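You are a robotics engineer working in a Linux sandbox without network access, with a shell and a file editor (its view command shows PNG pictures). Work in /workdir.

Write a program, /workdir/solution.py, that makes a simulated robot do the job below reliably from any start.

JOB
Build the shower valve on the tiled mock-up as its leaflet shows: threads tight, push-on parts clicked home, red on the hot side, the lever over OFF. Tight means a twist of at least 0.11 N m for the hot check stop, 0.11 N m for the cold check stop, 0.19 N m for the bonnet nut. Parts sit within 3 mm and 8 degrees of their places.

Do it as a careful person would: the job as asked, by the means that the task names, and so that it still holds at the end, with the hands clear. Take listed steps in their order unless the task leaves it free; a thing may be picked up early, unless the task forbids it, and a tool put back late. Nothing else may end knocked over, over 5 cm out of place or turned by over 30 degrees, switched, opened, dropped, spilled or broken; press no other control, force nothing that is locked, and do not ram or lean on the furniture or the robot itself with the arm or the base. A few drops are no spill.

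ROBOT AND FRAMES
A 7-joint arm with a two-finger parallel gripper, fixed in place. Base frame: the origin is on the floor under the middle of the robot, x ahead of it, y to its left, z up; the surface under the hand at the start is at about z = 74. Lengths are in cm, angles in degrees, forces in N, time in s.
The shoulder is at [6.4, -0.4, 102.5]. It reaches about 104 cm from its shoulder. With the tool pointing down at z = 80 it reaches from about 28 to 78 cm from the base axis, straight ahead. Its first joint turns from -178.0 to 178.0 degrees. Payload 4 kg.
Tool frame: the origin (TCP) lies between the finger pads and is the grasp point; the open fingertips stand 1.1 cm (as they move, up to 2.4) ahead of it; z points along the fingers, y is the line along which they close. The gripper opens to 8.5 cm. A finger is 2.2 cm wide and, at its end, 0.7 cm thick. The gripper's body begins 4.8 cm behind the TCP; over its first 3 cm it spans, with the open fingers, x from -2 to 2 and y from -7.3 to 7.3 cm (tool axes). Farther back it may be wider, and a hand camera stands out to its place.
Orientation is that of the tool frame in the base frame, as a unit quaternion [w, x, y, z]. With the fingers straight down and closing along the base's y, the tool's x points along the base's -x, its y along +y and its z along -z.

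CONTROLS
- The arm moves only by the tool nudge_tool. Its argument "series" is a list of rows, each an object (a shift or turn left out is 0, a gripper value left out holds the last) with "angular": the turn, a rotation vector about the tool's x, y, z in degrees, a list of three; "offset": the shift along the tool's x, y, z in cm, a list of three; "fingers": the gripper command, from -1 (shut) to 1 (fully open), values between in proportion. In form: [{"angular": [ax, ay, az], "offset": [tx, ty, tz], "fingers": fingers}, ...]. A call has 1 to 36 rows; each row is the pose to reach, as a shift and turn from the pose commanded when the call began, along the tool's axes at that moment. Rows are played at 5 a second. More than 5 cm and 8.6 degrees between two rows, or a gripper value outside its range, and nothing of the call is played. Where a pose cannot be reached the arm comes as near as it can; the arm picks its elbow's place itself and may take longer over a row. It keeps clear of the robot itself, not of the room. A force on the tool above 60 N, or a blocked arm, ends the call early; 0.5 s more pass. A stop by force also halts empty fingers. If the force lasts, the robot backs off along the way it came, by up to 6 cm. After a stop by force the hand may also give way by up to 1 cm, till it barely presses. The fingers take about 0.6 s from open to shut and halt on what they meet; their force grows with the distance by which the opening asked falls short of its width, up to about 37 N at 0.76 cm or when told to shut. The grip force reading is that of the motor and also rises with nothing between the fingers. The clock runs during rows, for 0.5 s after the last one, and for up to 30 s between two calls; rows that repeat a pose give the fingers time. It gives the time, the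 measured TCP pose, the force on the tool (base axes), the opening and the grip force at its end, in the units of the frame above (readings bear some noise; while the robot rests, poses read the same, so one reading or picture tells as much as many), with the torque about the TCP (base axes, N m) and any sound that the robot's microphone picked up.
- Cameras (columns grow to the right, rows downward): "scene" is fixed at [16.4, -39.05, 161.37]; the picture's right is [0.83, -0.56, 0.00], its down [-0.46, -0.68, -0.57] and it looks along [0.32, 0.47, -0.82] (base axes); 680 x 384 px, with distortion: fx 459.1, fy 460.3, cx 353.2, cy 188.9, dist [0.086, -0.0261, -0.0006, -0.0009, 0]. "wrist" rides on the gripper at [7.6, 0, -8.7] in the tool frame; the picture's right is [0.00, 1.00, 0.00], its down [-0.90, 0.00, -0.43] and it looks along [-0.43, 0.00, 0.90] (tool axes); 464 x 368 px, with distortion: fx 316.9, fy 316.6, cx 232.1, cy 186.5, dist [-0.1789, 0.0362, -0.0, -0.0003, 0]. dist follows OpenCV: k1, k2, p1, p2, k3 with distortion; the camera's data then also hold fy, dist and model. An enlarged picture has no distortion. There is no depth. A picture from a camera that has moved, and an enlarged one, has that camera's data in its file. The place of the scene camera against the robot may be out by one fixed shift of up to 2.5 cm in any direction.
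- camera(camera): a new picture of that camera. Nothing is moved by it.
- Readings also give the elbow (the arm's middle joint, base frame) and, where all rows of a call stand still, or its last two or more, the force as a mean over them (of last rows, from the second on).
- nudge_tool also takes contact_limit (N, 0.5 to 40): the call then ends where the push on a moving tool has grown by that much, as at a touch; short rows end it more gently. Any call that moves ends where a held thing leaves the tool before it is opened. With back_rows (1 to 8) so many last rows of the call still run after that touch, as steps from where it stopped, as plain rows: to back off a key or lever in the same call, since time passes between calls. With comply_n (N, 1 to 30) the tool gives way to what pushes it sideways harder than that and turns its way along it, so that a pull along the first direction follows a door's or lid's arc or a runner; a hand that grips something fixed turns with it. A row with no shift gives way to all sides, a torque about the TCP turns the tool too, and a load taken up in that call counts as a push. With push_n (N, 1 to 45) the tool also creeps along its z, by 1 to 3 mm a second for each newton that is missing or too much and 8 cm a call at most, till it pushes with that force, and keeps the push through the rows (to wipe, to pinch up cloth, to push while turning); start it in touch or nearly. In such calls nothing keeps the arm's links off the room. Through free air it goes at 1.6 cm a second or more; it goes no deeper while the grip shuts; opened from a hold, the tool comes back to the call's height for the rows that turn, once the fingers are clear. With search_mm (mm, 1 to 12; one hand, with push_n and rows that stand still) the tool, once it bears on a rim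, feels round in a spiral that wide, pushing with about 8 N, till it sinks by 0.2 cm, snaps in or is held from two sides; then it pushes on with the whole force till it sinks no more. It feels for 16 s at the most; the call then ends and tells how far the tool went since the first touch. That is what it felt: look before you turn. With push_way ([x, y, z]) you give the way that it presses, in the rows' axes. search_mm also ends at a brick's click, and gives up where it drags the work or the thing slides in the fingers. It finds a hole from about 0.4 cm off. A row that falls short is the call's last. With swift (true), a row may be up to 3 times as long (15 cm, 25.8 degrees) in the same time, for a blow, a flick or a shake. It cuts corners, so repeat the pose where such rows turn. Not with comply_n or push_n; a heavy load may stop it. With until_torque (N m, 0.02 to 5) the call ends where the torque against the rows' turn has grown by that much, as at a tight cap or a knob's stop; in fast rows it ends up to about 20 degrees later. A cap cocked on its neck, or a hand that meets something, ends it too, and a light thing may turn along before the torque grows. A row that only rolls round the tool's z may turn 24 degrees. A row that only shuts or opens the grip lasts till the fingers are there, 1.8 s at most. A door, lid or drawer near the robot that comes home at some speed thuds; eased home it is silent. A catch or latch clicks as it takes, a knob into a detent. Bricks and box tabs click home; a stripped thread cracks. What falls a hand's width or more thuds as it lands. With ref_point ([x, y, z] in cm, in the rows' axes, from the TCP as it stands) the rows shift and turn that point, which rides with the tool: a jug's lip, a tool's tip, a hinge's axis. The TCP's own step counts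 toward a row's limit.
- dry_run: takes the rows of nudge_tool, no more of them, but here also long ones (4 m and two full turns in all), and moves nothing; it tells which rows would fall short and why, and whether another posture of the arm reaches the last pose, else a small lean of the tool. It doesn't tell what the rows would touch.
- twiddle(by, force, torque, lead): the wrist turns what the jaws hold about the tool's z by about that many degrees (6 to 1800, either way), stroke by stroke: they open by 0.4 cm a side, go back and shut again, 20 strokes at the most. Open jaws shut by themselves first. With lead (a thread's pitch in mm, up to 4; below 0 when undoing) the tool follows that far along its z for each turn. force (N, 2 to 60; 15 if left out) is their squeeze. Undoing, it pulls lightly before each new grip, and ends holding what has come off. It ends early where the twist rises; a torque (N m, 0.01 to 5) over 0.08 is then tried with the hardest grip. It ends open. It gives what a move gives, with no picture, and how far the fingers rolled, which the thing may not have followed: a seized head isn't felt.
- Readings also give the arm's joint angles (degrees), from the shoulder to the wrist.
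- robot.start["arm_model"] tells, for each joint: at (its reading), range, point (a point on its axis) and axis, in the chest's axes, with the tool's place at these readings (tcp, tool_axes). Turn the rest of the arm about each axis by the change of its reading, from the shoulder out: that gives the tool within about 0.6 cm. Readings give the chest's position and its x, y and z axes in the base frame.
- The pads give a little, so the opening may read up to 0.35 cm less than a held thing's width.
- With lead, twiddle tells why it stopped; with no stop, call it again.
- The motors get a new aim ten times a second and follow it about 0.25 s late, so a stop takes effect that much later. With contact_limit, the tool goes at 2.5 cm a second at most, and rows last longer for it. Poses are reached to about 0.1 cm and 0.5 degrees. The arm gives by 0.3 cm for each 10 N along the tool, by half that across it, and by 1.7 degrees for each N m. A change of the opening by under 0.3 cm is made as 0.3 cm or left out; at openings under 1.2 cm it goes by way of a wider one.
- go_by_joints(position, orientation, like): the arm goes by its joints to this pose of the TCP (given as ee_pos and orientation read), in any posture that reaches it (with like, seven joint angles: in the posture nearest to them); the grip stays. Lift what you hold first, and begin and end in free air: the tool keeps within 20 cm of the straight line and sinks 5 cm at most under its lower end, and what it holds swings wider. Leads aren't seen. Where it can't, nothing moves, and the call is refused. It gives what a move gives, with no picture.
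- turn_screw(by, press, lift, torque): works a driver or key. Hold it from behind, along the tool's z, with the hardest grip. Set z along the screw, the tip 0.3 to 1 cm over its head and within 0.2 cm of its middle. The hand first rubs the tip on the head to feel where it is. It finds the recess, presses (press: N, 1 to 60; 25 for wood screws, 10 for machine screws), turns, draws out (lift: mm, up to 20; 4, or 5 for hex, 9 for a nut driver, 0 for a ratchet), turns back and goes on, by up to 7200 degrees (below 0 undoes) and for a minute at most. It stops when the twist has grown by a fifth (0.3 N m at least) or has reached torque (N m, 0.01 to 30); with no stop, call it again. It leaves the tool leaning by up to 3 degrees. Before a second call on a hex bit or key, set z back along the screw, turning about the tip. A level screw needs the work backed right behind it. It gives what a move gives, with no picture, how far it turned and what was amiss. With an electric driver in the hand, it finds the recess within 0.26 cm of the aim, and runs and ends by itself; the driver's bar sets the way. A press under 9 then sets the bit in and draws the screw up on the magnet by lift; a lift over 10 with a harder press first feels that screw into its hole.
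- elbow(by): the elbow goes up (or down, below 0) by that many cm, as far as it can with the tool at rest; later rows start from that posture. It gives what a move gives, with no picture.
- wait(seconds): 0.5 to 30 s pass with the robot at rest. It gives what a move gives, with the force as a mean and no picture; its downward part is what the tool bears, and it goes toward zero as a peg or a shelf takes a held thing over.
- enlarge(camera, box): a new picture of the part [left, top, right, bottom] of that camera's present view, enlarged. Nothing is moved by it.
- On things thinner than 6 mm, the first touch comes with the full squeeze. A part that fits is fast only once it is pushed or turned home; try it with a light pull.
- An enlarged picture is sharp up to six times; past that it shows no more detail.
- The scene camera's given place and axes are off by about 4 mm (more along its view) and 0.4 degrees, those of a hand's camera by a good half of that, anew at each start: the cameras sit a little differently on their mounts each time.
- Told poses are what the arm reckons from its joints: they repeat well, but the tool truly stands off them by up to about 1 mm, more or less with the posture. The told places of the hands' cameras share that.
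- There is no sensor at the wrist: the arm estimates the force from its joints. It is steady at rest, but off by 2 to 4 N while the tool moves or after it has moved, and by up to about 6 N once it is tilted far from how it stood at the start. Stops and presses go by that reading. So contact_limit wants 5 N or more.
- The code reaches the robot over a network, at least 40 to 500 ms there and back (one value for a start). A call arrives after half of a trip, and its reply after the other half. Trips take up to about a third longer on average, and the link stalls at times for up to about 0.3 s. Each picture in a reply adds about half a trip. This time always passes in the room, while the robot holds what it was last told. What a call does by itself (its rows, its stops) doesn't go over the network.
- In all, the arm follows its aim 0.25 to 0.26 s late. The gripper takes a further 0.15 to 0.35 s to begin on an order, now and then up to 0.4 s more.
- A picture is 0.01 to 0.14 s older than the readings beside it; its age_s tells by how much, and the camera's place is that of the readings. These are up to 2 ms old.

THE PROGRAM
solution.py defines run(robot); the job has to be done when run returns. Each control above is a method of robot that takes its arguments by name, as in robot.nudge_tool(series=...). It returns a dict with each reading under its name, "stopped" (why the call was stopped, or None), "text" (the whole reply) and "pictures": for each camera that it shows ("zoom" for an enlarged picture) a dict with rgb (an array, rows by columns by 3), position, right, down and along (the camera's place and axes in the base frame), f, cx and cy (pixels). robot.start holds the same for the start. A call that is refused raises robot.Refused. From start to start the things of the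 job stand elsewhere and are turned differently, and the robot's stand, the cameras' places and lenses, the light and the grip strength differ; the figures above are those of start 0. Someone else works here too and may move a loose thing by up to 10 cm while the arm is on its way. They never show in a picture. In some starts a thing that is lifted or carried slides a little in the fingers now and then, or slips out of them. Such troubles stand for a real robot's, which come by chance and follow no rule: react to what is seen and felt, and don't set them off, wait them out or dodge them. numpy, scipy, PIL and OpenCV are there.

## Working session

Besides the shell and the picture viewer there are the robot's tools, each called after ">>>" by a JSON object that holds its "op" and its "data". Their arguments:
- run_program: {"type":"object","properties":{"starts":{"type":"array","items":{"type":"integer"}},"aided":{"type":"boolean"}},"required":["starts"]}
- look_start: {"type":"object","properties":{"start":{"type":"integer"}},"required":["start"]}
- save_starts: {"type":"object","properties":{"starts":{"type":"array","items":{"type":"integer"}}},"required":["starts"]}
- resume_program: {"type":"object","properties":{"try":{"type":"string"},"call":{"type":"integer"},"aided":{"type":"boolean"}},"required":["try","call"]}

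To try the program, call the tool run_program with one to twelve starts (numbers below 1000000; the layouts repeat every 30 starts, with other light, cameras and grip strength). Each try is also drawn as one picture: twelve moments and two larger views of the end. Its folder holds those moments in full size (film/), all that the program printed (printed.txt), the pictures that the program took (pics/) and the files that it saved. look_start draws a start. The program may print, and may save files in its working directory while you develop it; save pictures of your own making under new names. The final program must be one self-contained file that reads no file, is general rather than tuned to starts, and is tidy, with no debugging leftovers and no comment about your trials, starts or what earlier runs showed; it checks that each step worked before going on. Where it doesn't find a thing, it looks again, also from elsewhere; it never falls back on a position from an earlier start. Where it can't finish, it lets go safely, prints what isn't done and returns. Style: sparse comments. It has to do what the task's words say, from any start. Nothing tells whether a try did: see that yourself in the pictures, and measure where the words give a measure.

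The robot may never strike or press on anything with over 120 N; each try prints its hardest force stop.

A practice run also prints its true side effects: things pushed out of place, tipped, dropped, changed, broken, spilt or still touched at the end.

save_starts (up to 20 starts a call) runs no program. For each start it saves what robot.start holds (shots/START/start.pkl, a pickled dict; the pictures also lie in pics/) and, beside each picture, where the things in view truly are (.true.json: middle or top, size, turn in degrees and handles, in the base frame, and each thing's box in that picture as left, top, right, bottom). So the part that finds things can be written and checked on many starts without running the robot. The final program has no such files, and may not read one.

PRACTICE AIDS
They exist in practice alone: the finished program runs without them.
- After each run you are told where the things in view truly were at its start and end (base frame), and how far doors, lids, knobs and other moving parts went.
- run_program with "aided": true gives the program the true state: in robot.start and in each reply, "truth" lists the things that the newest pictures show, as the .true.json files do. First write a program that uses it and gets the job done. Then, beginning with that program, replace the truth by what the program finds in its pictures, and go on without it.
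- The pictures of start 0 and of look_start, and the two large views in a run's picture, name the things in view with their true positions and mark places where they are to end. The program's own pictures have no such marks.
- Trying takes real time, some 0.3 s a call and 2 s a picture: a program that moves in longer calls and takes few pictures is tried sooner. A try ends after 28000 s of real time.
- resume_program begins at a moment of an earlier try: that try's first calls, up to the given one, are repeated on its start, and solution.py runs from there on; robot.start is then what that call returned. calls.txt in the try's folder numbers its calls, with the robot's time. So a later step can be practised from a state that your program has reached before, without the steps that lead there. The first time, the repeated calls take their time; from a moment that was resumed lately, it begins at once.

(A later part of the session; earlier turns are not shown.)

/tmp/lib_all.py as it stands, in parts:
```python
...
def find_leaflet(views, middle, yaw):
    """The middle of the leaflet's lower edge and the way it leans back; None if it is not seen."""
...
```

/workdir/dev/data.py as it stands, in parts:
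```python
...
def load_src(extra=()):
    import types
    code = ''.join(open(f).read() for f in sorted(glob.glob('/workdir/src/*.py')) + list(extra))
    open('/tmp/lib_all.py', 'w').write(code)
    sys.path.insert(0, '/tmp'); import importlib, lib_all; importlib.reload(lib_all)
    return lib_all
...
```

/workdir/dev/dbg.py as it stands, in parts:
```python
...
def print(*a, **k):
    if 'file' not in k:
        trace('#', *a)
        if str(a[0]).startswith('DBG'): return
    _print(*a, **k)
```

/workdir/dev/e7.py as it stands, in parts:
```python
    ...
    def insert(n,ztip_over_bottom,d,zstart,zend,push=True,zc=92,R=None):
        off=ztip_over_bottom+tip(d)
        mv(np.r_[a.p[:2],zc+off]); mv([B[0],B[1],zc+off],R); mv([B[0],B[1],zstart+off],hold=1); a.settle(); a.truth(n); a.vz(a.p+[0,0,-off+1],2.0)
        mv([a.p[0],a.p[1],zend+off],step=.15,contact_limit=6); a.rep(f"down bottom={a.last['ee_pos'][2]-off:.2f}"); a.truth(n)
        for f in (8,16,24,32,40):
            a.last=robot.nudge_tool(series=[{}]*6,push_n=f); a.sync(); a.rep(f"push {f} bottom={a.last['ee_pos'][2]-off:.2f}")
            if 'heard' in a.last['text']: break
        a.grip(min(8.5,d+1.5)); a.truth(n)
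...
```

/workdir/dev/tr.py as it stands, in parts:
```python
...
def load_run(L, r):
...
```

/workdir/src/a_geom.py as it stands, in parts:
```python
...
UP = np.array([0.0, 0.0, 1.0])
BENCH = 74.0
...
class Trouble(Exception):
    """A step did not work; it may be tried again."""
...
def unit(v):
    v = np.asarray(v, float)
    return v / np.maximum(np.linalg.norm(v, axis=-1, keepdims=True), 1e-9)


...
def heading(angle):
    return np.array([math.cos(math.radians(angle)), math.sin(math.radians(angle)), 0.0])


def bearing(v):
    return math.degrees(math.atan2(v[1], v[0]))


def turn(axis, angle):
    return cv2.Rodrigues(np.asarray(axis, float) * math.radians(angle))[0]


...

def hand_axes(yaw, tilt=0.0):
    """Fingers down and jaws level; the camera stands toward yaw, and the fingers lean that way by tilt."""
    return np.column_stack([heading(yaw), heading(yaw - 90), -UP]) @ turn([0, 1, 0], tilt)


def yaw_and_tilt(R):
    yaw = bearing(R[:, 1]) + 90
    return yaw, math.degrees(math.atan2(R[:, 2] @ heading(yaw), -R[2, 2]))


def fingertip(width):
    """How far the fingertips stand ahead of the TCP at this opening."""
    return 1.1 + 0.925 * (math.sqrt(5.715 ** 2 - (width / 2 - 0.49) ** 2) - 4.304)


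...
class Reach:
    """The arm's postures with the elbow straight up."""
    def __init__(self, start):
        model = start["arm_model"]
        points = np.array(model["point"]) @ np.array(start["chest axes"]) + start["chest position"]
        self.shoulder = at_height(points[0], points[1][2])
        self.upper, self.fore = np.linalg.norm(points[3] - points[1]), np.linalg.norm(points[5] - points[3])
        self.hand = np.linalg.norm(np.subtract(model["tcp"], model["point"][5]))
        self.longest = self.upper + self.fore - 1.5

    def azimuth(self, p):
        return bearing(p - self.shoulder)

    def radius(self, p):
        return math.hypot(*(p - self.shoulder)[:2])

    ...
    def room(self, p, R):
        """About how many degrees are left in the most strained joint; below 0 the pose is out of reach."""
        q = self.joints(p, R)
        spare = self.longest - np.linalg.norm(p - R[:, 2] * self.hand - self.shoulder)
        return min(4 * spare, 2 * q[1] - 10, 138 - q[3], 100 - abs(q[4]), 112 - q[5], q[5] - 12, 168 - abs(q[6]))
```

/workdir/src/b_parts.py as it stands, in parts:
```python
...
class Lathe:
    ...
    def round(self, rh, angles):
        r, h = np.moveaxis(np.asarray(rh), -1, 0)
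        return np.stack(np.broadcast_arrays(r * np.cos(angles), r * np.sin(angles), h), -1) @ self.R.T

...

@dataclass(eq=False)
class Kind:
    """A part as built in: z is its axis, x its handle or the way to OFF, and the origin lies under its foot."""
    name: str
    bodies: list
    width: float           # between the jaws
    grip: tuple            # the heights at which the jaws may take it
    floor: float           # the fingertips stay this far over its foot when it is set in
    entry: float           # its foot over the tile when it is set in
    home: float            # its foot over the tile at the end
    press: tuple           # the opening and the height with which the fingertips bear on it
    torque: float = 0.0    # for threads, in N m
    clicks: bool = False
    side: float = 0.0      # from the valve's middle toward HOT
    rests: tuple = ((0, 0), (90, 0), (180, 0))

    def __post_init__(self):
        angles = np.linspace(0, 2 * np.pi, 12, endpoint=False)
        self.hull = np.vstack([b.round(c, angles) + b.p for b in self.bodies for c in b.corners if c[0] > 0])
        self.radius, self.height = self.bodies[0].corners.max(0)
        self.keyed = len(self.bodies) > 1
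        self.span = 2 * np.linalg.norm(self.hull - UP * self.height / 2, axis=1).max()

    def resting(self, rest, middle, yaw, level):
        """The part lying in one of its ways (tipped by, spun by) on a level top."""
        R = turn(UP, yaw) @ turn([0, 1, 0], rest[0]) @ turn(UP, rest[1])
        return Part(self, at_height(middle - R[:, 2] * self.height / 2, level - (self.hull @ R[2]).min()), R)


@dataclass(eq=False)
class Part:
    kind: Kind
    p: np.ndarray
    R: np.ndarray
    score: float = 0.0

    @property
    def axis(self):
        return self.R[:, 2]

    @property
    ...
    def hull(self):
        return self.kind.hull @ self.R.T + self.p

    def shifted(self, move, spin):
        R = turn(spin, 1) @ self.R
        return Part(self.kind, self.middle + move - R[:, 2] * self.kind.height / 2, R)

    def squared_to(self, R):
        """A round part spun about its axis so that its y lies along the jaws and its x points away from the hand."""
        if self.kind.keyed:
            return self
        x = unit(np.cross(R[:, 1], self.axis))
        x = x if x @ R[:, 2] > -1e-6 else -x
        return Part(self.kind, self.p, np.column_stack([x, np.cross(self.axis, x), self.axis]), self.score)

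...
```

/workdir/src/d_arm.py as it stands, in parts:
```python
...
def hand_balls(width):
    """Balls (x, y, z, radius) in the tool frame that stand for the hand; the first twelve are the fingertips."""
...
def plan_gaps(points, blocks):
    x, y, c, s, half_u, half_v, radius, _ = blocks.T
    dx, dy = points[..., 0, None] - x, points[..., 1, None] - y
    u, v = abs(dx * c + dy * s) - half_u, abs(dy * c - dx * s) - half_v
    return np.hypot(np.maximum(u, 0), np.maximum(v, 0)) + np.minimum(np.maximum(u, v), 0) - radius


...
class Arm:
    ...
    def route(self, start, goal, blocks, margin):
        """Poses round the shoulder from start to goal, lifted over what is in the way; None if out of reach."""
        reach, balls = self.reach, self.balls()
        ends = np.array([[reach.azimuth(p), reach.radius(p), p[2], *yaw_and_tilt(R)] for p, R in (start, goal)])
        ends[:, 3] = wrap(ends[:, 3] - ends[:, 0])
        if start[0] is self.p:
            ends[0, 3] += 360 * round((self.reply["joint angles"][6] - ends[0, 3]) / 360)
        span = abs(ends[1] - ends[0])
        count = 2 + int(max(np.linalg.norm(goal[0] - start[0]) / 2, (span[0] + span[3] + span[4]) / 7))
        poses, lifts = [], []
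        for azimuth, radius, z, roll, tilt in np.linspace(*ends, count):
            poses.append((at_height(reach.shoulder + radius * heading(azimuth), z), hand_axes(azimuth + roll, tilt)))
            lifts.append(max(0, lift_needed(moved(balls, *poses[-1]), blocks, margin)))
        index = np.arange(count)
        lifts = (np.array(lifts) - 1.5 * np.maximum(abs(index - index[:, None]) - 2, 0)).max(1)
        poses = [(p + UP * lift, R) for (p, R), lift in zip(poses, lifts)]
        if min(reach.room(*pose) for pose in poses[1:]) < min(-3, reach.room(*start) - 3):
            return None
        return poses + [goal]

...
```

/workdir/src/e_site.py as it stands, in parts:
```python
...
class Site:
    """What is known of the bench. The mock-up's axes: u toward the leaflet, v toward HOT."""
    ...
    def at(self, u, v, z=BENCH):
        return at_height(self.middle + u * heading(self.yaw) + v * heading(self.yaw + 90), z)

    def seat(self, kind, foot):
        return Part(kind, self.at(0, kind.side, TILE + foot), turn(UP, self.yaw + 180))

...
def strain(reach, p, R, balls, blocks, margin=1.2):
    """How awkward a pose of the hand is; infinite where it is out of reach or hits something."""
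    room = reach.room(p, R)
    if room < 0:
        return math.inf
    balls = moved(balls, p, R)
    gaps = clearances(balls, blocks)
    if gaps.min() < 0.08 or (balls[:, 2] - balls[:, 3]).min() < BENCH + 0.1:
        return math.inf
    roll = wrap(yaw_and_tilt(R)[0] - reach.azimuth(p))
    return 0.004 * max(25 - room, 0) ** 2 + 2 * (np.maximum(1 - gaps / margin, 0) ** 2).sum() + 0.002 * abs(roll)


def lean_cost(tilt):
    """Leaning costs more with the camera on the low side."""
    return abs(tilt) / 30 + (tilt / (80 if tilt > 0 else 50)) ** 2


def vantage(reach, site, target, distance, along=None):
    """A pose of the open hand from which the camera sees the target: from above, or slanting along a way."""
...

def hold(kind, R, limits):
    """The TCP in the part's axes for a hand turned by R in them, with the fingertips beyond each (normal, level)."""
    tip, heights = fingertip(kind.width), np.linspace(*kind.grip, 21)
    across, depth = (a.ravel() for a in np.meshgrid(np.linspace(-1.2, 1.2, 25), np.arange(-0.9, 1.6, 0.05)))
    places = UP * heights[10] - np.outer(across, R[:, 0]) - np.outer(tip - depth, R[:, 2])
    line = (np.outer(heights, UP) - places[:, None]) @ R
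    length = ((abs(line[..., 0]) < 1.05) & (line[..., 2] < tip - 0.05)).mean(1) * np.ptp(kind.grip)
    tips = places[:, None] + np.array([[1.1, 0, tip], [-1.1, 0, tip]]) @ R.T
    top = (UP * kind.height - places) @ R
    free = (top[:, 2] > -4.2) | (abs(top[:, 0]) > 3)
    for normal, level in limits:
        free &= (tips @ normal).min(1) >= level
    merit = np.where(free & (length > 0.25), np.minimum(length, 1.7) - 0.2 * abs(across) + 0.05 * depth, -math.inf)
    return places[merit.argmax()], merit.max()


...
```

```bash
cd /workdir; python3 - <<'EOF'
s = open('src/a_geom.py').read()
i = s.index('def hand_axes'); j = s.index('def fingertip')
s = s[:i] + '''def hand_axes(yaw, tilt=0.0, bank=0.0):
    """Fingers down; the camera stands toward yaw, the fingers lean that way by tilt and the jaws slope by bank."""
    return np.column_stack([heading(yaw), heading(yaw - 90), -UP]) @ turn([1, 0, 0], bank) @ turn([0, 1, 0], tilt)


def hand_angles(R):
    yaw = bearing(R[:, 1]) + 90
    return yaw, math.degrees(math.atan2(R[:, 2] @ heading(yaw), R[:, 0] @ heading(yaw))), -math.degrees(math.asin(R[2, 1]))


''' + s[j:]
s = s.replace("self.longest = self.upper + self.fore - 1.5", "self.longest = self.upper + self.fore - 0.8")
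open('src/a_geom.py', 'w').write(s)
s = open('src/d_arm.py').read()
s = s.replace("*yaw_and_tilt(R)]", "*hand_angles(R)]").replace("for azimuth, radius, z, roll, tilt in", "for azimuth, radius, z, roll, tilt, bank in").replace("hand_axes(azimuth + roll, tilt))", "hand_axes(azimuth + roll, tilt, bank))").replace("(span[0] + span[3] + span[4]) / 7", "(span[0] + span[3:].sum()) / 7")
open('src/d_arm.py', 'w').write(s)

s = open('src/e_site.py').read().replace('yaw_and_tilt', 'hand_angles')
i = s.index('def hold(')
s = s[:i] + '''@dataclass
class Grasp:
    p: np.ndarray
    R: np.ndarray
    held: Part       # in the hand's axes
    width: float
    opening: float
    away: np.ndarray  # the way out


def hold(line, width, opening, limits):
    """Where in the hand the middle of a line to be gripped lies best, and how good that is.

    The fingertips stay beyond each limit, a plane given by its normal and its level from that middle.
    """
    tip = fingertip(width)
    across, depth = (a.ravel() for a in np.meshgrid(np.linspace(-1.2, 1.2, 25), np.arange(-0.9, 1.6, 0.05)))
    places = np.column_stack([across, 0 * across, tip - depth])
    points = places[:, None] + np.linspace(-0.5, 0.5, 21)[:, None] * line
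    length = ((abs(points[..., 0]) < 1.05) & (points[..., 2] < tip - 0.05)).mean(1) * np.linalg.norm(line)
    tips = np.vstack([hand_balls(w)[:12, :3] for w in (width, opening)])
    free = length > 0.25
    for normal, level in limits:
        free &= (tips @ normal).min() - places @ normal >= level
    merit = np.where(free, np.minimum(length, 1.7) - 0.2 * abs(across) + 0.05 * depth, -math.inf)
    return places[merit.argmax()], merit.max()


def grasps(part, limit):
    """Ways to take the part that keep the fingertips beyond a plane in its axes, with their costs, the cheapest first."""
    kind, lying, rows = part.kind, abs(part.axis[2]) < 0.9, []
    grips = [(*grip, False) for grip in kind.grips]
    if lying and kind.height < 6 and not kind.keyed and limit[0][2] < 0.5:
        grips.append((0, kind.height, kind.height, True))
    banks = (0, 8, -8, 15, -15, 22, -22, 28, -28) if lying or kind.keyed else (0,)
    tilts = (0, 8, -8, 16, -16, 24, -24, 32, -32, 40, -40, 48, -48, 55, 62)
    for (rank, (low, high, width, ends)), tilt, bank, spare in itertools.product(enumerate(grips), tilts, banks, (1.5, 0.7)):
        middle, known = part.p + part.axis * (low + high) / 2, {}
        for yaw in bearing(part.axis) + 90 * ends + np.array([0, 180]) if lying else range(0, 360, 10):
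            R, level = hand_axes(yaw, tilt, bank), hand_axes(yaw, tilt)
            axes = level.T @ part.squared_to(level).R
            key = yaw if lying else 0
            if key not in known:
                line = axes[:, 0] * kind.radius if ends else axes[:, 2] * (high - low)
                limits = [(R[2], part.hull[:, 2].min() + 0.2 - middle[2]), (axes @ limit[0], limit[1] - limit[0][2] * (low + high) / 2)]
                if abs(axes[0, 2]) < 0.5:
                    limits.append((-UP, (kind.height - (low + high) / 2) * abs(axes[2, 2]) - fingertip(width) - 4.2 - 99))
                known[key] = hold(line, width, width + spare, limits)
            place, merit = known[key]
            if merit > -math.inf and not (ends and bank):
                held = Part(kind, place - axes[:, 2] * (low + high) / 2, axes)
                cost = lean_cost(tilt) + abs(bank) / 8 + rank + (spare < 1) + 2 - merit
                rows.append((cost, Grasp(middle - R @ place, R, held, width, width + spare, R @ level[2])))
    return sorted(rows, key=lambda row: row[0])


def hand_for(held, goal):
    R = goal.R @ held.R.T
    return goal.p - R @ held.p, R


def setting(reach, site, held, width, rest):
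    """The best goal for the held part, on its seat or, with a rest, on a free spot of the bench: its cost and the goal."""
    kind = held.kind
    blocks, balls, best = site.blocks(kind), hand_balls(width + 0.8), (math.inf, None)
    if rest:
        spots = np.array([site.at(u, v) for u in range(-26, 9, 3) for v in range(-38, 33, 3)])
        gaps = np.minimum(plan_gaps(spots, blocks).min(1) - kind.span / 2, 7)
        costs = [abs(reach.radius(spot) - 56) / 8 + np.linalg.norm(spot - site.middle) / 20 for spot in spots] - gaps
        goals = [kind.resting(rest, spots[i], 0, BENCH) for i in np.argsort(costs)[:4] if gaps[i] > 1]
    else:
        goals = [site.seat(kind, kind.entry)]
    for goal, spin in itertools.product(goals, [0] if kind.keyed and not rest else range(0, 360, 15)):
        goal = goal.shifted(0, UP * spin)
        p, R = hand_for(held, goal)
        if abs(R[2, 1]) < 0.1 and R[2, 2] < 0.05 and reach.room(p + UP * 7, R) > 0:
            radial = abs(goal.axis @ heading(reach.azimuth(goal.p)))
            cost = strain(reach, p, R, balls, blocks) + lean_cost(hand_angles(R)[1]) + 3 * radial
            best = min(best, (cost, goal), key=lambda row: row[0])
    return best


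def plan_move(reach, site, part):
    """How to take the part, and how to set it down on the bench first where it cannot go straight to its seat."""
    kind, upright, lying = part.kind, (0, 0), (90, 0)
    blocks = np.vstack([site.blocks(kind), *(row for body in kind.bodies[1:] for row in body.blocks(part.p, part.R))])
    ways = [None, upright] if part.axis[2] > 0.7 else [None, upright, lying] if part.axis[2] > -0.7 else [lying]
    best = (math.inf,)
    for rank, rest in enumerate(ways):
        resting, known = rest and kind.resting(rest, np.zeros(3), 0, 0), {}
        if best[0] < 7 * rank:
            break
        for cost, grasp in grasps(part, (resting.R[2], 0.2 - resting.p[2]) if rest else (UP, kind.floor)):
            cost += 7 * rank
            if cost < best[0] and reach.room(grasp.p + 4 * grasp.away, grasp.R) > 0:
                cost += strain(reach, grasp.p, grasp.R, np.vstack([hand_balls(grasp.opening), hand_balls(grasp.width)]), blocks)
                if cost < best[0]:
                    key = tuple(np.r_[grasp.held.R.ravel(), grasp.held.p].round(1))
                    if key not in known:
                        known[key] = setting(reach, site, grasp.held, grasp.width, rest)[0]
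                    best = min(best, (cost + known[key], grasp, rest), key=lambda row: row[0])
    if len(best) == 1:
        raise Trouble("the hand cannot take it where it lies")
    return best[1:]
'''
s = s.replace('''                if abs(axes[0, 2]) < 0.5:
                    limits.append((-UP, (kind.height - (low + high) / 2) * abs(axes[2, 2]) - fingertip(width) - 4.2 - 99))
''', '')
open('src/e_site.py', 'w').write(s)

s = open('src/b_parts.py').read()
import re
s = s.replace('''    width: float           # between the jaws
    grip: tuple            # the heights at which the jaws may take it
''', '''    grips: list            # from which height to which the jaws may take it, and its width there
''')
s = re.sub(r'width=([\d.]+), grip=\(([\d.]+), ([\d.]+)\)', r'grips=[(\2, \3, \1)]', s)
s = s.replace("grips=[(2.2, 4.4, 3.5)]", "grips=[(2.6, 4.4, 3.5), (4.7, 6.4, 0.9)]")
s = s.replace('''        self.keyed = len(self.bodies) > 1
''', '''        self.keyed, self.width = len(self.bodies) > 1, self.grips[0][2]
''')
s = s.replace('''        x = unit(np.cross(R[:, 1], self.axis))
''', '''        x = R[:, 2] if abs(R[:, 1] @ self.axis) > 0.9 else unit(np.cross(R[:, 1], self.axis))
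''')
open('src/b_parts.py', 'w').write(s)
EOF
sed -i 's/yaw_and_tilt/hand_angles/g' src/f_job.py dev/dbg.py
cat > dev/p1.py <<'EOF'
import sys, time, json; sys.path.insert(0,'/workdir/dev')
from tr import *
L = load_src()
np.set_printoptions(precision=1, suppress=True, linewidth=200)
def describe(reach, site, part):
    k = part.kind
    L.vantage(reach, site, part.middle, max(20, 1.7 * k.span), part.axis if abs(part.axis[2]) < .5 else None)
    g, rest = L.plan_move(reach, site, part)
    c, goal = L.setting(reach, site, g.held, g.width, rest)
    p2, R2 = L.hand_for(g.held, goal); a = L.hand_angles(g.R)
    return f"{k.name.split()[-1]} r{reach.radius(g.p):.0f} w{g.width}+{g.opening - g.width:.1f} t{a[1]:.0f}b{a[2]:.0f}>{L.hand_angles(R2)[1]:.0f}" + (f' STAGE{rest[0]}' if rest else '') + f' c{c:.1f}', c, rest
if __name__ == '__main__':
  for r in sorted(glob.glob('runs/011_*') + glob.glob('runs/012_*'))[int(sys.argv[1])::int(sys.argv[2])]:
    views, truth, mid, yaw = load_run(L, r); s = r.split('start')[1]
    reach = L.Reach(pickle.load(open(f'shots/{s}/start.pkl', 'rb')))
    site = L.Site(mid, yaw); site.leaflet = L.find_leaflet([v for v in views if v.tag == 'survey'], mid, yaw)
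    site.loose = {p.kind: p for p in truth.values()}
    out = []; t0 = time.time()
    for k in L.STEPS:
        part = site.loose.get(k)
        if part:
            try:
                txt, c, rest = describe(reach, site, part)
                if k in (L.CARTRIDGE, L.SPLINE, L.LEVER) or c > 2.5 or rest: out.append(txt)
            except L.Trouble as e: out.append(f'{k.name} FAIL {e} {(part.middle - mid) @ L.turn(L.UP, yaw)} r{reach.radius(part.middle):.0f}')
            del site.loose[k]
        site.built[k] = site.seat(k, k.home)
    print(s, '; '.join(out), round(time.time() - t0))
EOF
export OMP_NUM_THREADS=1 OPENBLAS_NUM_THREADS=1; python3 dev/p1.py 0 1 | grep -v DBG
```

```text
0 cartridge r61 w3.5+1.5 t55b-0>-35 c1.9; spline r59 w1.8+1.5 t-16b-0>74 c3.8; lever r73 w4.0+1.5 t16b-0>16 c0.6 11
11 cartridge r69 w0.9+1.5 t-8b-0>82 c4.4; spline r68 w1.8+1.5 t-16b-0>74 c3.9; lever r80 w4.0+1.5 t-24b-0>-24 c1.7 13
1 cartridge r67 w3.5+1.5 t-24b-0>66 c3.2; spline r51 w1.8+1.5 t-8b-0>82 c4.4; lever r77 w4.0+1.5 t16b22>16 c0.6 12
2 cartridge r56 w3.5+1.5 t-16b8>74 c3.5; spline r48 w1.8+1.5 t-8b-0>82 c4.2; lever r83 w4.0+1.5 t0b28>0 c0.0 13
3 cartridge r83 w3.5+1.5 t-16b22>74 c3.5; handle spline FAIL the hand cannot take it where it lies [12.1 -4.6 -4.9] r74; lever r65 w4.0+1.5 t0b-0>0 c0.0 13
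4 cartridge r49 w3.5+1.5 t-16b-8>74 c3.6; spline r40 w1.8+1.5 t-8b8>82 c4.7; lever r77 w4.0+1.5 t-0b15>0 c0.1 13
5 cartridge r78 w3.5+1.5 t-16b22>74 c3.5; spline r83 w1.8+1.5 t55b-8>-35 c1.9; lever r69 w4.0+1.5 t0b-0>0 c0.0 13
6 cartridge r37 w3.5+1.5 t-24b-0>66 c3.1; spline r40 w1.8+1.5 t-16b-0>74 c3.7; lever r75 w4.0+1.5 t-8b-0>-8 c0.4 11
7 cartridge r60 w3.5+1.5 t-16b-0>74 c3.8; spline r54 w1.8+1.5 t-8b-0>82 c4.4; lever r65 w4.0+1.5 t0b-0>0 c0.0 10
8 cartridge r64 w3.5+1.5 t-24b-0>66 c3.1; spline r72 w1.8+0.7 t16b8>-74 c5.1; lever r75 w4.0+1.5 t16b-0>16 c0.6 9
```

```bash
cd /workdir && ls && wc -l src/*.py dev/*.py && cat build.sh && cat src/a_geom.py src/b_parts.py
```

```text
build.sh
dev
mont.py
pics
runs
shots
solution.py
src
start0
   119 src/a_geom.py
   213 src/b_parts.py
   160 src/c_view.py
   163 src/cc_find.py
   214 src/d_arm.py
   189 src/e_site.py
   352 src/f_job.py
    29 dev/c1.py
    24 dev/data.py
    52 dev/dbg.py
    17 dev/e1.py
    27 dev/e2.py
    22 dev/e3.py
    26 dev/e4.py
    19 dev/e5.py
    32 dev/e6.py
    30 dev/e7.py
   118 dev/lib0.py
     1 dev/old.py
    28 dev/p1.py
     7 dev/p2.py
    31 dev/t1.py
    61 dev/t2.py
    16 dev/t3.py
    34 dev/t4.py
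    28 dev/tr.py
    11 dev/v1.py
     8 dev/v10.py
    15 dev/v11.py
     9 dev/v12.py
     9 dev/v2.py
    26 dev/v3.py
    18 dev/v4.py
    11 dev/v5.py
    41 dev/v6.py
    34 dev/v7.py
     9 dev/v8.py
    22 dev/v9.py
  2225 total
#!/bin/bash
cd /workdir; cat src/*.py dev/dbg.py "$@" > solution.py
"""Builds the shower valve on the tiled mock-up. Lengths in cm, angles in degrees."""
import itertools
import math
from dataclasses import dataclass, replace

import cv2
import numpy as np
from scipy import ndimage
from scipy.optimize import least_squares
from scipy.spatial.transform import Rotation
from scipy.stats import qmc

UP = np.array([0.0, 0.0, 1.0])
BENCH = 74.0
TILE = BENCH + 5.8
TILE_HALF, SLOT_U, SLOT_V, STUD_V, LABEL_V = 11.0, 3.2, 7.2, 5.5, 9.3
AREA_HOT = 43.0
LEAFLET_HALF, LEAFLET_RUN, LEAFLET_RISE = 21.0, 18.6, 26.5
LENS = np.array([7.56, 0.0, -8.75])
LENS_AXES = np.array([[0, 1, 0], [-0.9026, 0, -0.4305], [-0.4305, 0, 0.9026]]).T
LENS_TILT = 25.5


class Trouble(Exception):
    """A step did not work; it may be tried again."""


class Dropped(Trouble):
    """The held part left the fingers."""


class GiveUp(Exception):
    """The job cannot go on."""


# ---------------------------------------------------------------- geometry

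def unit(v):
    v = np.asarray(v, float)
    return v / np.maximum(np.linalg.norm(v, axis=-1, keepdims=True), 1e-9)


def wrap(angle):
    return (angle + 180.0) % 360.0 - 180.0


def heading(angle):
    return np.array([math.cos(math.radians(angle)), math.sin(math.radians(angle)), 0.0])


def bearing(v):
    return math.degrees(math.atan2(v[1], v[0]))


def turn(axis, angle):
    return cv2.Rodrigues(np.asarray(axis, float) * math.radians(angle))[0]


def rotvec(R):
    return Rotation.from_matrix(R).as_rotvec(degrees=True)


def at_height(p, z):
    return np.array([p[0], p[1], z], float)


def hand_axes(yaw, tilt=0.0, bank=0.0):
    """Fingers down; the camera stands toward yaw, the fingers lean that way by tilt and the jaws slope by bank."""
    return np.column_stack([heading(yaw), heading(yaw - 90), -UP]) @ turn([1, 0, 0], bank) @ turn([0, 1, 0], tilt)


def hand_angles(R):
    yaw = bearing(R[:, 1]) + 90
    return yaw, math.degrees(math.atan2(R[:, 2] @ heading(yaw), R[:, 0] @ heading(yaw))), -math.degrees(math.asin(R[2, 1]))


def fingertip(width):
    """How far the fingertips stand ahead of the TCP at this opening."""
    return 1.1 + 0.925 * (math.sqrt(5.715 ** 2 - (width / 2 - 0.49) ** 2) - 4.304)


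def angle_about(axis, a, b):
    return math.degrees(math.atan2(np.cross(a, b) @ axis, a @ b))


class Reach:
    """The arm's postures with the elbow straight up."""

    def __init__(self, start):
        model = start["arm_model"]
        points = np.array(model["point"]) @ np.array(start["chest axes"]) + start["chest position"]
        self.shoulder = at_height(points[0], points[1][2])
        self.upper, self.fore = np.linalg.norm(points[3] - points[1]), np.linalg.norm(points[5] - points[3])
        self.hand = np.linalg.norm(np.subtract(model["tcp"], model["point"][5]))
        self.longest = self.upper + self.fore - 0.8

    def azimuth(self, p):
        return bearing(p - self.shoulder)

    def radius(self, p):
        return math.hypot(*(p - self.shoulder)[:2])

    def joints(self, p, R):
        wrist = p - R[:, 2] * self.hand - self.shoulder
        span = min(max(np.linalg.norm(wrist), 15), self.upper + self.fore - 0.01)
        elbow = math.acos((span ** 2 - self.upper ** 2 - self.fore ** 2) / (2 * self.upper * self.fore))
        lift = math.atan2(math.hypot(*wrist[:2]), wrist[2]) - math.asin(self.fore * math.sin(elbow) / span)
        out, side = heading(bearing(wrist)), heading(bearing(wrist) + 90)
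        forearm = math.sin(lift + elbow) * out + math.cos(lift + elbow) * UP
        hinge = unit(np.cross(forearm, R[:, 2]))
        return np.array([bearing(wrist), math.degrees(lift), 0, math.degrees(elbow),
                         angle_about(-forearm, side, hinge), angle_about(hinge, forearm, R[:, 2]),
                         angle_about(-R[:, 2], hinge, -R[:, 1])])

    def room(self, p, R):
        """About how many degrees are left in the most strained joint; below 0 the pose is out of reach."""
        q = self.joints(p, R)
        spare = self.longest - np.linalg.norm(p - R[:, 2] * self.hand - self.shoulder)
        return min(4 * spare, 2 * q[1] - 10, 138 - q[3], 100 - abs(q[4]), 112 - q[5], q[5] - 12, 168 - abs(q[6]))


# ---------------------------------------------------------------- the parts

class Lathe:
    """A turned body. Its profile runs from foot to top in rows of radius, height and the paint from there on."""

    def __init__(self, profile, p=(0, 0, 0), R=np.eye(3)):
        self.p, self.R = np.array(p, float), R
        self.corners = np.array([row[:2] for row in profile], float)
        self.paints = [row[2] for row in profile[:-1]]
        self.runs = np.diff(self.corners, axis=0)
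        self.normals = unit(self.runs[:, ::-1] * [1, -1])

    def round(self, rh, angles):
        r, h = np.moveaxis(np.asarray(rh), -1, 0)
        return np.stack(np.broadcast_arrays(r * np.cos(angles), r * np.sin(angles), h), -1) @ self.R.T

    def edges(self, eye):
        """Points and tangents of the rims that face the eye and of the outline seen from it."""
        rows, local = [], (eye - self.p) @ self.R
        for i, corner in enumerate(self.corners):
            if corner[0] > 0:
                angles = np.linspace(0, 2 * np.pi, int(16 + 10 * corner[0] ** 0.7), endpoint=False)
                points = self.round(corner, angles) + self.p
                facing = [(self.round(n, angles) * unit(eye - points)).sum(1) for n in self.normals[max(i - 1, 0):i + 1]]
                rows.append(np.hstack([points, self.round((1, 0), angles + np.pi / 2)])[np.max(facing, axis=0) > 0.04])
        for corner, run, normal in zip(self.corners, self.runs, self.normals):
            lean = (normal @ corner - normal[1] * local[2]) / max(normal[0] * math.hypot(*local[:2]), 1e-6)
            if run[1] > 0.4 and abs(lean) < 0.95:
                for angle in math.atan2(local[1], local[0]) + math.acos(lean) * np.array([1, -1]):
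                    shares = np.linspace(0, 1, int(4 + 2.5 * run[1]))[1:-1, None]
                    points = self.round(corner + shares * run, angle) + self.p
                    rows.append(np.hstack([points, np.broadcast_to(self.round(unit(run), angle), points.shape)]))
        return np.vstack(rows)

    def patches(self, eye):
        """Points on the painted faces that the eye looks at, each with its paint's number."""
        rows = [np.zeros((0, 4))]
        for corner, run, normal, paint in zip(self.corners, self.runs, self.normals, self.paints):
            length = np.linalg.norm(run)
            if paint and length > 0.25:
                angles = np.linspace(0, 2 * np.pi, 14, endpoint=False)
                for share in np.linspace(0, 1, int(3 + length))[1:-1]:
                    points = self.round(corner + share * run, angles) + self.p
                    facing = (self.round(normal, angles) * unit(eye - points)).sum(1) > 0.4
                    rows.append(np.column_stack([points, np.full(14, list(PAINTS).index(paint))])[facing])
        return np.vstack(rows)

    def blocks(self, p, R):
        axis = R @ self.R[:, 2]
        flat = math.hypot(*axis[:2])
        for corner, run in zip(self.corners, self.runs):
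            if run[1] > 0.35:
                radius, middle = corner[0] + max(run[0], 0), p + R @ self.p + axis * (corner[1] + run[1] / 2)
                top = middle[2] + abs(axis[2]) * (run[1] / 2 + 0.1) + flat * radius
                rounding = abs(axis[2]) * radius
                yield block(middle, bearing(axis), flat * (run[1] / 2 + 0.2), radius - rounding, rounding, top)

    def holds(self, points):
        local = (points - self.p) @ self.R
        radius, height = self.corners.T
        widths = np.minimum(*(np.interp(local[..., 2] + dh, height + 1e-6 * np.arange(len(height)), radius, 0, 0)
                              for dh in (-0.03, 0.03)))
        return np.hypot(local[..., 0], local[..., 1]) < widths - 0.03


@dataclass(eq=False)
class Kind:
    """A part as built in: z is its axis, x its handle or the way to OFF, and the origin lies under its foot."""
    name: str
    bodies: list
    grips: list            # from which height to which the jaws may take it, and its width there
    floor: float           # the fingertips stay this far over its foot when it is set in
    entry: float           # its foot over the tile when it is set in
    home: float            # its foot over the tile at the end
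    press: tuple           # the opening and the height with which the fingertips bear on it
    torque: float = 0.0    # for threads, in N m
    clicks: bool = False
    side: float = 0.0      # from the valve's middle toward HOT
    rests: tuple = ((0, 0), (90, 0), (180, 0))

    def __post_init__(self):
        angles = np.linspace(0, 2 * np.pi, 12, endpoint=False)
        self.hull = np.vstack([b.round(c, angles) + b.p for b in self.bodies for c in b.corners if c[0] > 0])
        self.radius, self.height = self.bodies[0].corners.max(0)
        self.keyed, self.width = len(self.bodies) > 1, self.grips[0][2]
        self.span = 2 * np.linalg.norm(self.hull - UP * self.height / 2, axis=1).max()

    def resting(self, rest, middle, yaw, level):
        """The part lying in one of its ways (tipped by, spun by) on a level top."""
        R = turn(UP, yaw) @ turn([0, 1, 0], rest[0]) @ turn(UP, rest[1])
        return Part(self, at_height(middle - R[:, 2] * self.height / 2, level - (self.hull @ R[2]).min()), R)


@dataclass(eq=False)
class Part:
    kind: Kind
    p: np.ndarray
    R: np.ndarray
    score: float = 0.0

    @property
    def axis(self):
        return self.R[:, 2]

    @property
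    def middle(self):
        return self.p + self.axis * self.kind.height / 2

    @property
    def hull(self):
        return self.kind.hull @ self.R.T + self.p

    def shifted(self, move, spin):
        R = turn(spin, 1) @ self.R
        return Part(self.kind, self.middle + move - R[:, 2] * self.kind.height / 2, R)

    def squared_to(self, R):
        """A round part spun about its axis so that its y lies along the jaws and its x points away from the hand."""
        if self.kind.keyed:
            return self
        x = R[:, 2] if abs(R[:, 1] @ self.axis) > 0.9 else unit(np.cross(R[:, 1], self.axis))
        x = x if x @ R[:, 2] > -1e-6 else -x
        return Part(self.kind, self.p, np.column_stack([x, np.cross(self.axis, x), self.axis]), self.score)

    def out_of(self, p, R):
        """From the axes of a frame to those that the frame is given in."""
        return Part(self.kind, p + R @ self.p, R @ self.R, self.score)

    def into(self, p, R):
        return self.out_of(-p @ R, R.T)

    @property
    def blocks(self):
        return np.array([row for body in self.kind.bodies for row in body.blocks(self.p, self.R)])

    def seen_from(self, eye):
        """Edge points, their tangents, painted points and their paints, less those that the part hides itself."""
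        bodies, local = self.kind.bodies, (eye - self.p) @ self.R

        def clear(rows):
            rays = rows[:, None, :3] + np.geomspace(0.06, 8, 22)[:, None] * unit(local - rows[:, :3])[:, None]
            return rows[~np.any([body.holds(rays).any(1) for body in bodies], axis=0)]

        edges = clear(np.vstack([body.edges(local) for body in bodies]))
        patches = clear(np.vstack([body.patches(local) for body in bodies]))
        return (edges[:, :3] @ self.R.T + self.p, edges[:, 3:] @ self.R.T,
                patches[:, :3] @ self.R.T + self.p, patches[:, 3].astype(int))


def check_stop(name, paint, side):
    body = Lathe([(0, 0, None), (0.6, 0, "brass"), (1.0, 0, "brass"), (1.0, 1.0, paint), (1.03, 1.9, paint),
                  (0.9, 2.0, paint), (0, 2.0)])
    return Kind(name, [body], grips=[(0.6, 1.9, 2.1)], floor=0.5, entry=-0.1, home=-0.6, press=(0, 2.0),
                torque=0.18, side=side)


def dot(paint, y):
    return Lathe([(0.95, 0, paint), (0, 0)], (0, y, 2.0))


# Against the tile, in logarithms: red over green, green over blue, green; then how far each may be off.
PAINTS = {"red": (1.32, 0.19, -0.95, 0.4, 0.3, 0.8), "blue": (-0.26, -0.53, -0.45, 0.3, 0.35, 0.8),
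          "orange": (0.88, 0.8, -0.55, 0.2, 0.4, 0.8), "brass": (0.54, 0.92, -0.5, 0.18, 0.4, 0.8),
          "white": (0.22, 0.06, 0.28, 0.13, 0.13, 0.36), "black": (0.25, 0.05, -1.15, 0.22, 0.22, 0.6),
          "chrome": (0.25, 0.15, -0.2, 0.4, 0.4, 1.2)}
HOT_STOP = check_stop("hot check stop", "red", STUD_V)
COLD_STOP = check_stop("cold check stop", "blue", -STUD_V)
CARTRIDGE = Kind(
    "mixer cartridge",
    [Lathe([(0, 0, "white"), (1.55, 0, "white"), (1.75, 0.2, "white"), (1.75, 0.72, "black"), (1.75, 0.88, "white"),
            (1.75, 1.82, "black"), (1.75, 1.98, "white"), (1.75, 4.5, "white"), (0.45, 4.5, "brass"),
            (0.45, 8.5, "brass"), (0, 8.5)])],
    grips=[(2.6, 4.4, 3.5), (4.7, 6.4, 0.9)], floor=1.6, entry=0.1, home=-1.8, press=(1.8, 4.5), clicks=True, rests=((90, 0), (0, 0)))
NUT = Kind(
    "bonnet nut",
    [Lathe([(0, 0, None), (2.05, 0, "brass"), (2.3, 0, "brass"), (2.3, 2.7, "brass"), (1.15, 2.7, None), (0, 2.7)])],
    grips=[(0.6, 2.6, 4.65)], floor=0.6, entry=0.85, home=0.4, press=(2.8, 2.7), torque=0.3)
RING = Kind(
    "scald limit ring",
    [Lathe([(0, 0, None), (0.6, 0, "orange"), (1.0, 0, "orange"), (1.02, 1.5, "orange"), (0.92, 1.6, "orange"),
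            (0.6, 1.6, None), (0, 1.6)])],
    grips=[(0.2, 1.5, 2.1)], floor=0.6, entry=2.7, home=2.7, press=(1.3, 1.6))
SLEEVE = Kind(
    "chrome sleeve",
    [Lathe([(0, 0, None), (2.45, 0, None), (2.65, 0, "chrome"), (2.65, 4.85, None), (2.5, 5.0, "chrome"),
            (1.2, 5.0, None), (0, 5.0)])],
    grips=[(2.2, 4.8, 5.2)], floor=2.0, entry=-0.2, home=-0.2, press=(3.0, 5.0))
PLATE = Kind(
    "trim plate",
    [Lathe([(0, 0, None), (8.5, 0, None), (8.5, 0.4, None), (7.0, 2.0, None), (2.95, 2.0, None), (2.95, 3.3, None),
            (2.7, 3.3, None), (0, 3.3)]), dot("red", -5.0), dot("blue", 5.0)],
    grips=[(2.1, 3.25, 5.85)], floor=2.2, entry=0.0, home=0.0, press=(7.0, 2.0), rests=((0, 0), (180, 0)))
SPLINE = Kind(
    "handle spline",
    [Lathe([(0, 0, "black"), (0.5, 0, "black"), (0.62, 0, "black"), (0.9, 0, "black"), (0.9, 2.05, "black"),
            (0.75, 2.2, "black"), (0, 2.2)])],
    grips=[(0.3, 2.05, 1.8)], floor=0.1, entry=5.6, home=4.9, press=(0, 2.2), clicks=True,
    rests=((90, 0), (0, 0), (180, 0)))
LEVER = Kind(
    "lever",
    [Lathe([(0, 0, None), (1.0, 0, "chrome"), (2.0, 0, "chrome"), (2.0, 3.3, None), (1.8, 3.6, "chrome"),
            (0.7, 3.6, None), (0, 3.6)]),
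     Lathe([(0.65, 0, "chrome"), (0.65, 6.5, None), (0, 6.5)], (2.0, 0, 2.8), turn([0, 1, 0], 90))],
    grips=[(0.8, 3.2, 4.0)], floor=0.8, entry=5.6, home=4.9, press=(1.6, 3.6), clicks=True,
    rests=((0, 0), (180, 0), (90, 80), (90, -80)))
CAP = Kind(
    "index cap",
    [Lathe([(0, 0, "white"), (0.55, 0, "white"), (0.55, 0.7, "white"), (1.1, 0.7, "white"), (1.1, 1.38, "white"),
            (0.98, 1.5, "white"), (0, 1.5)])],
    grips=[(0.7, 1.4, 2.2)], floor=0.6, entry=8.2, home=7.8, press=(0, 1.5), clicks=True)
STEPS = [HOT_STOP, COLD_STOP, CARTRIDGE, NUT, RING, SLEEVE, PLATE, SPLINE, LEVER, CAP]
```

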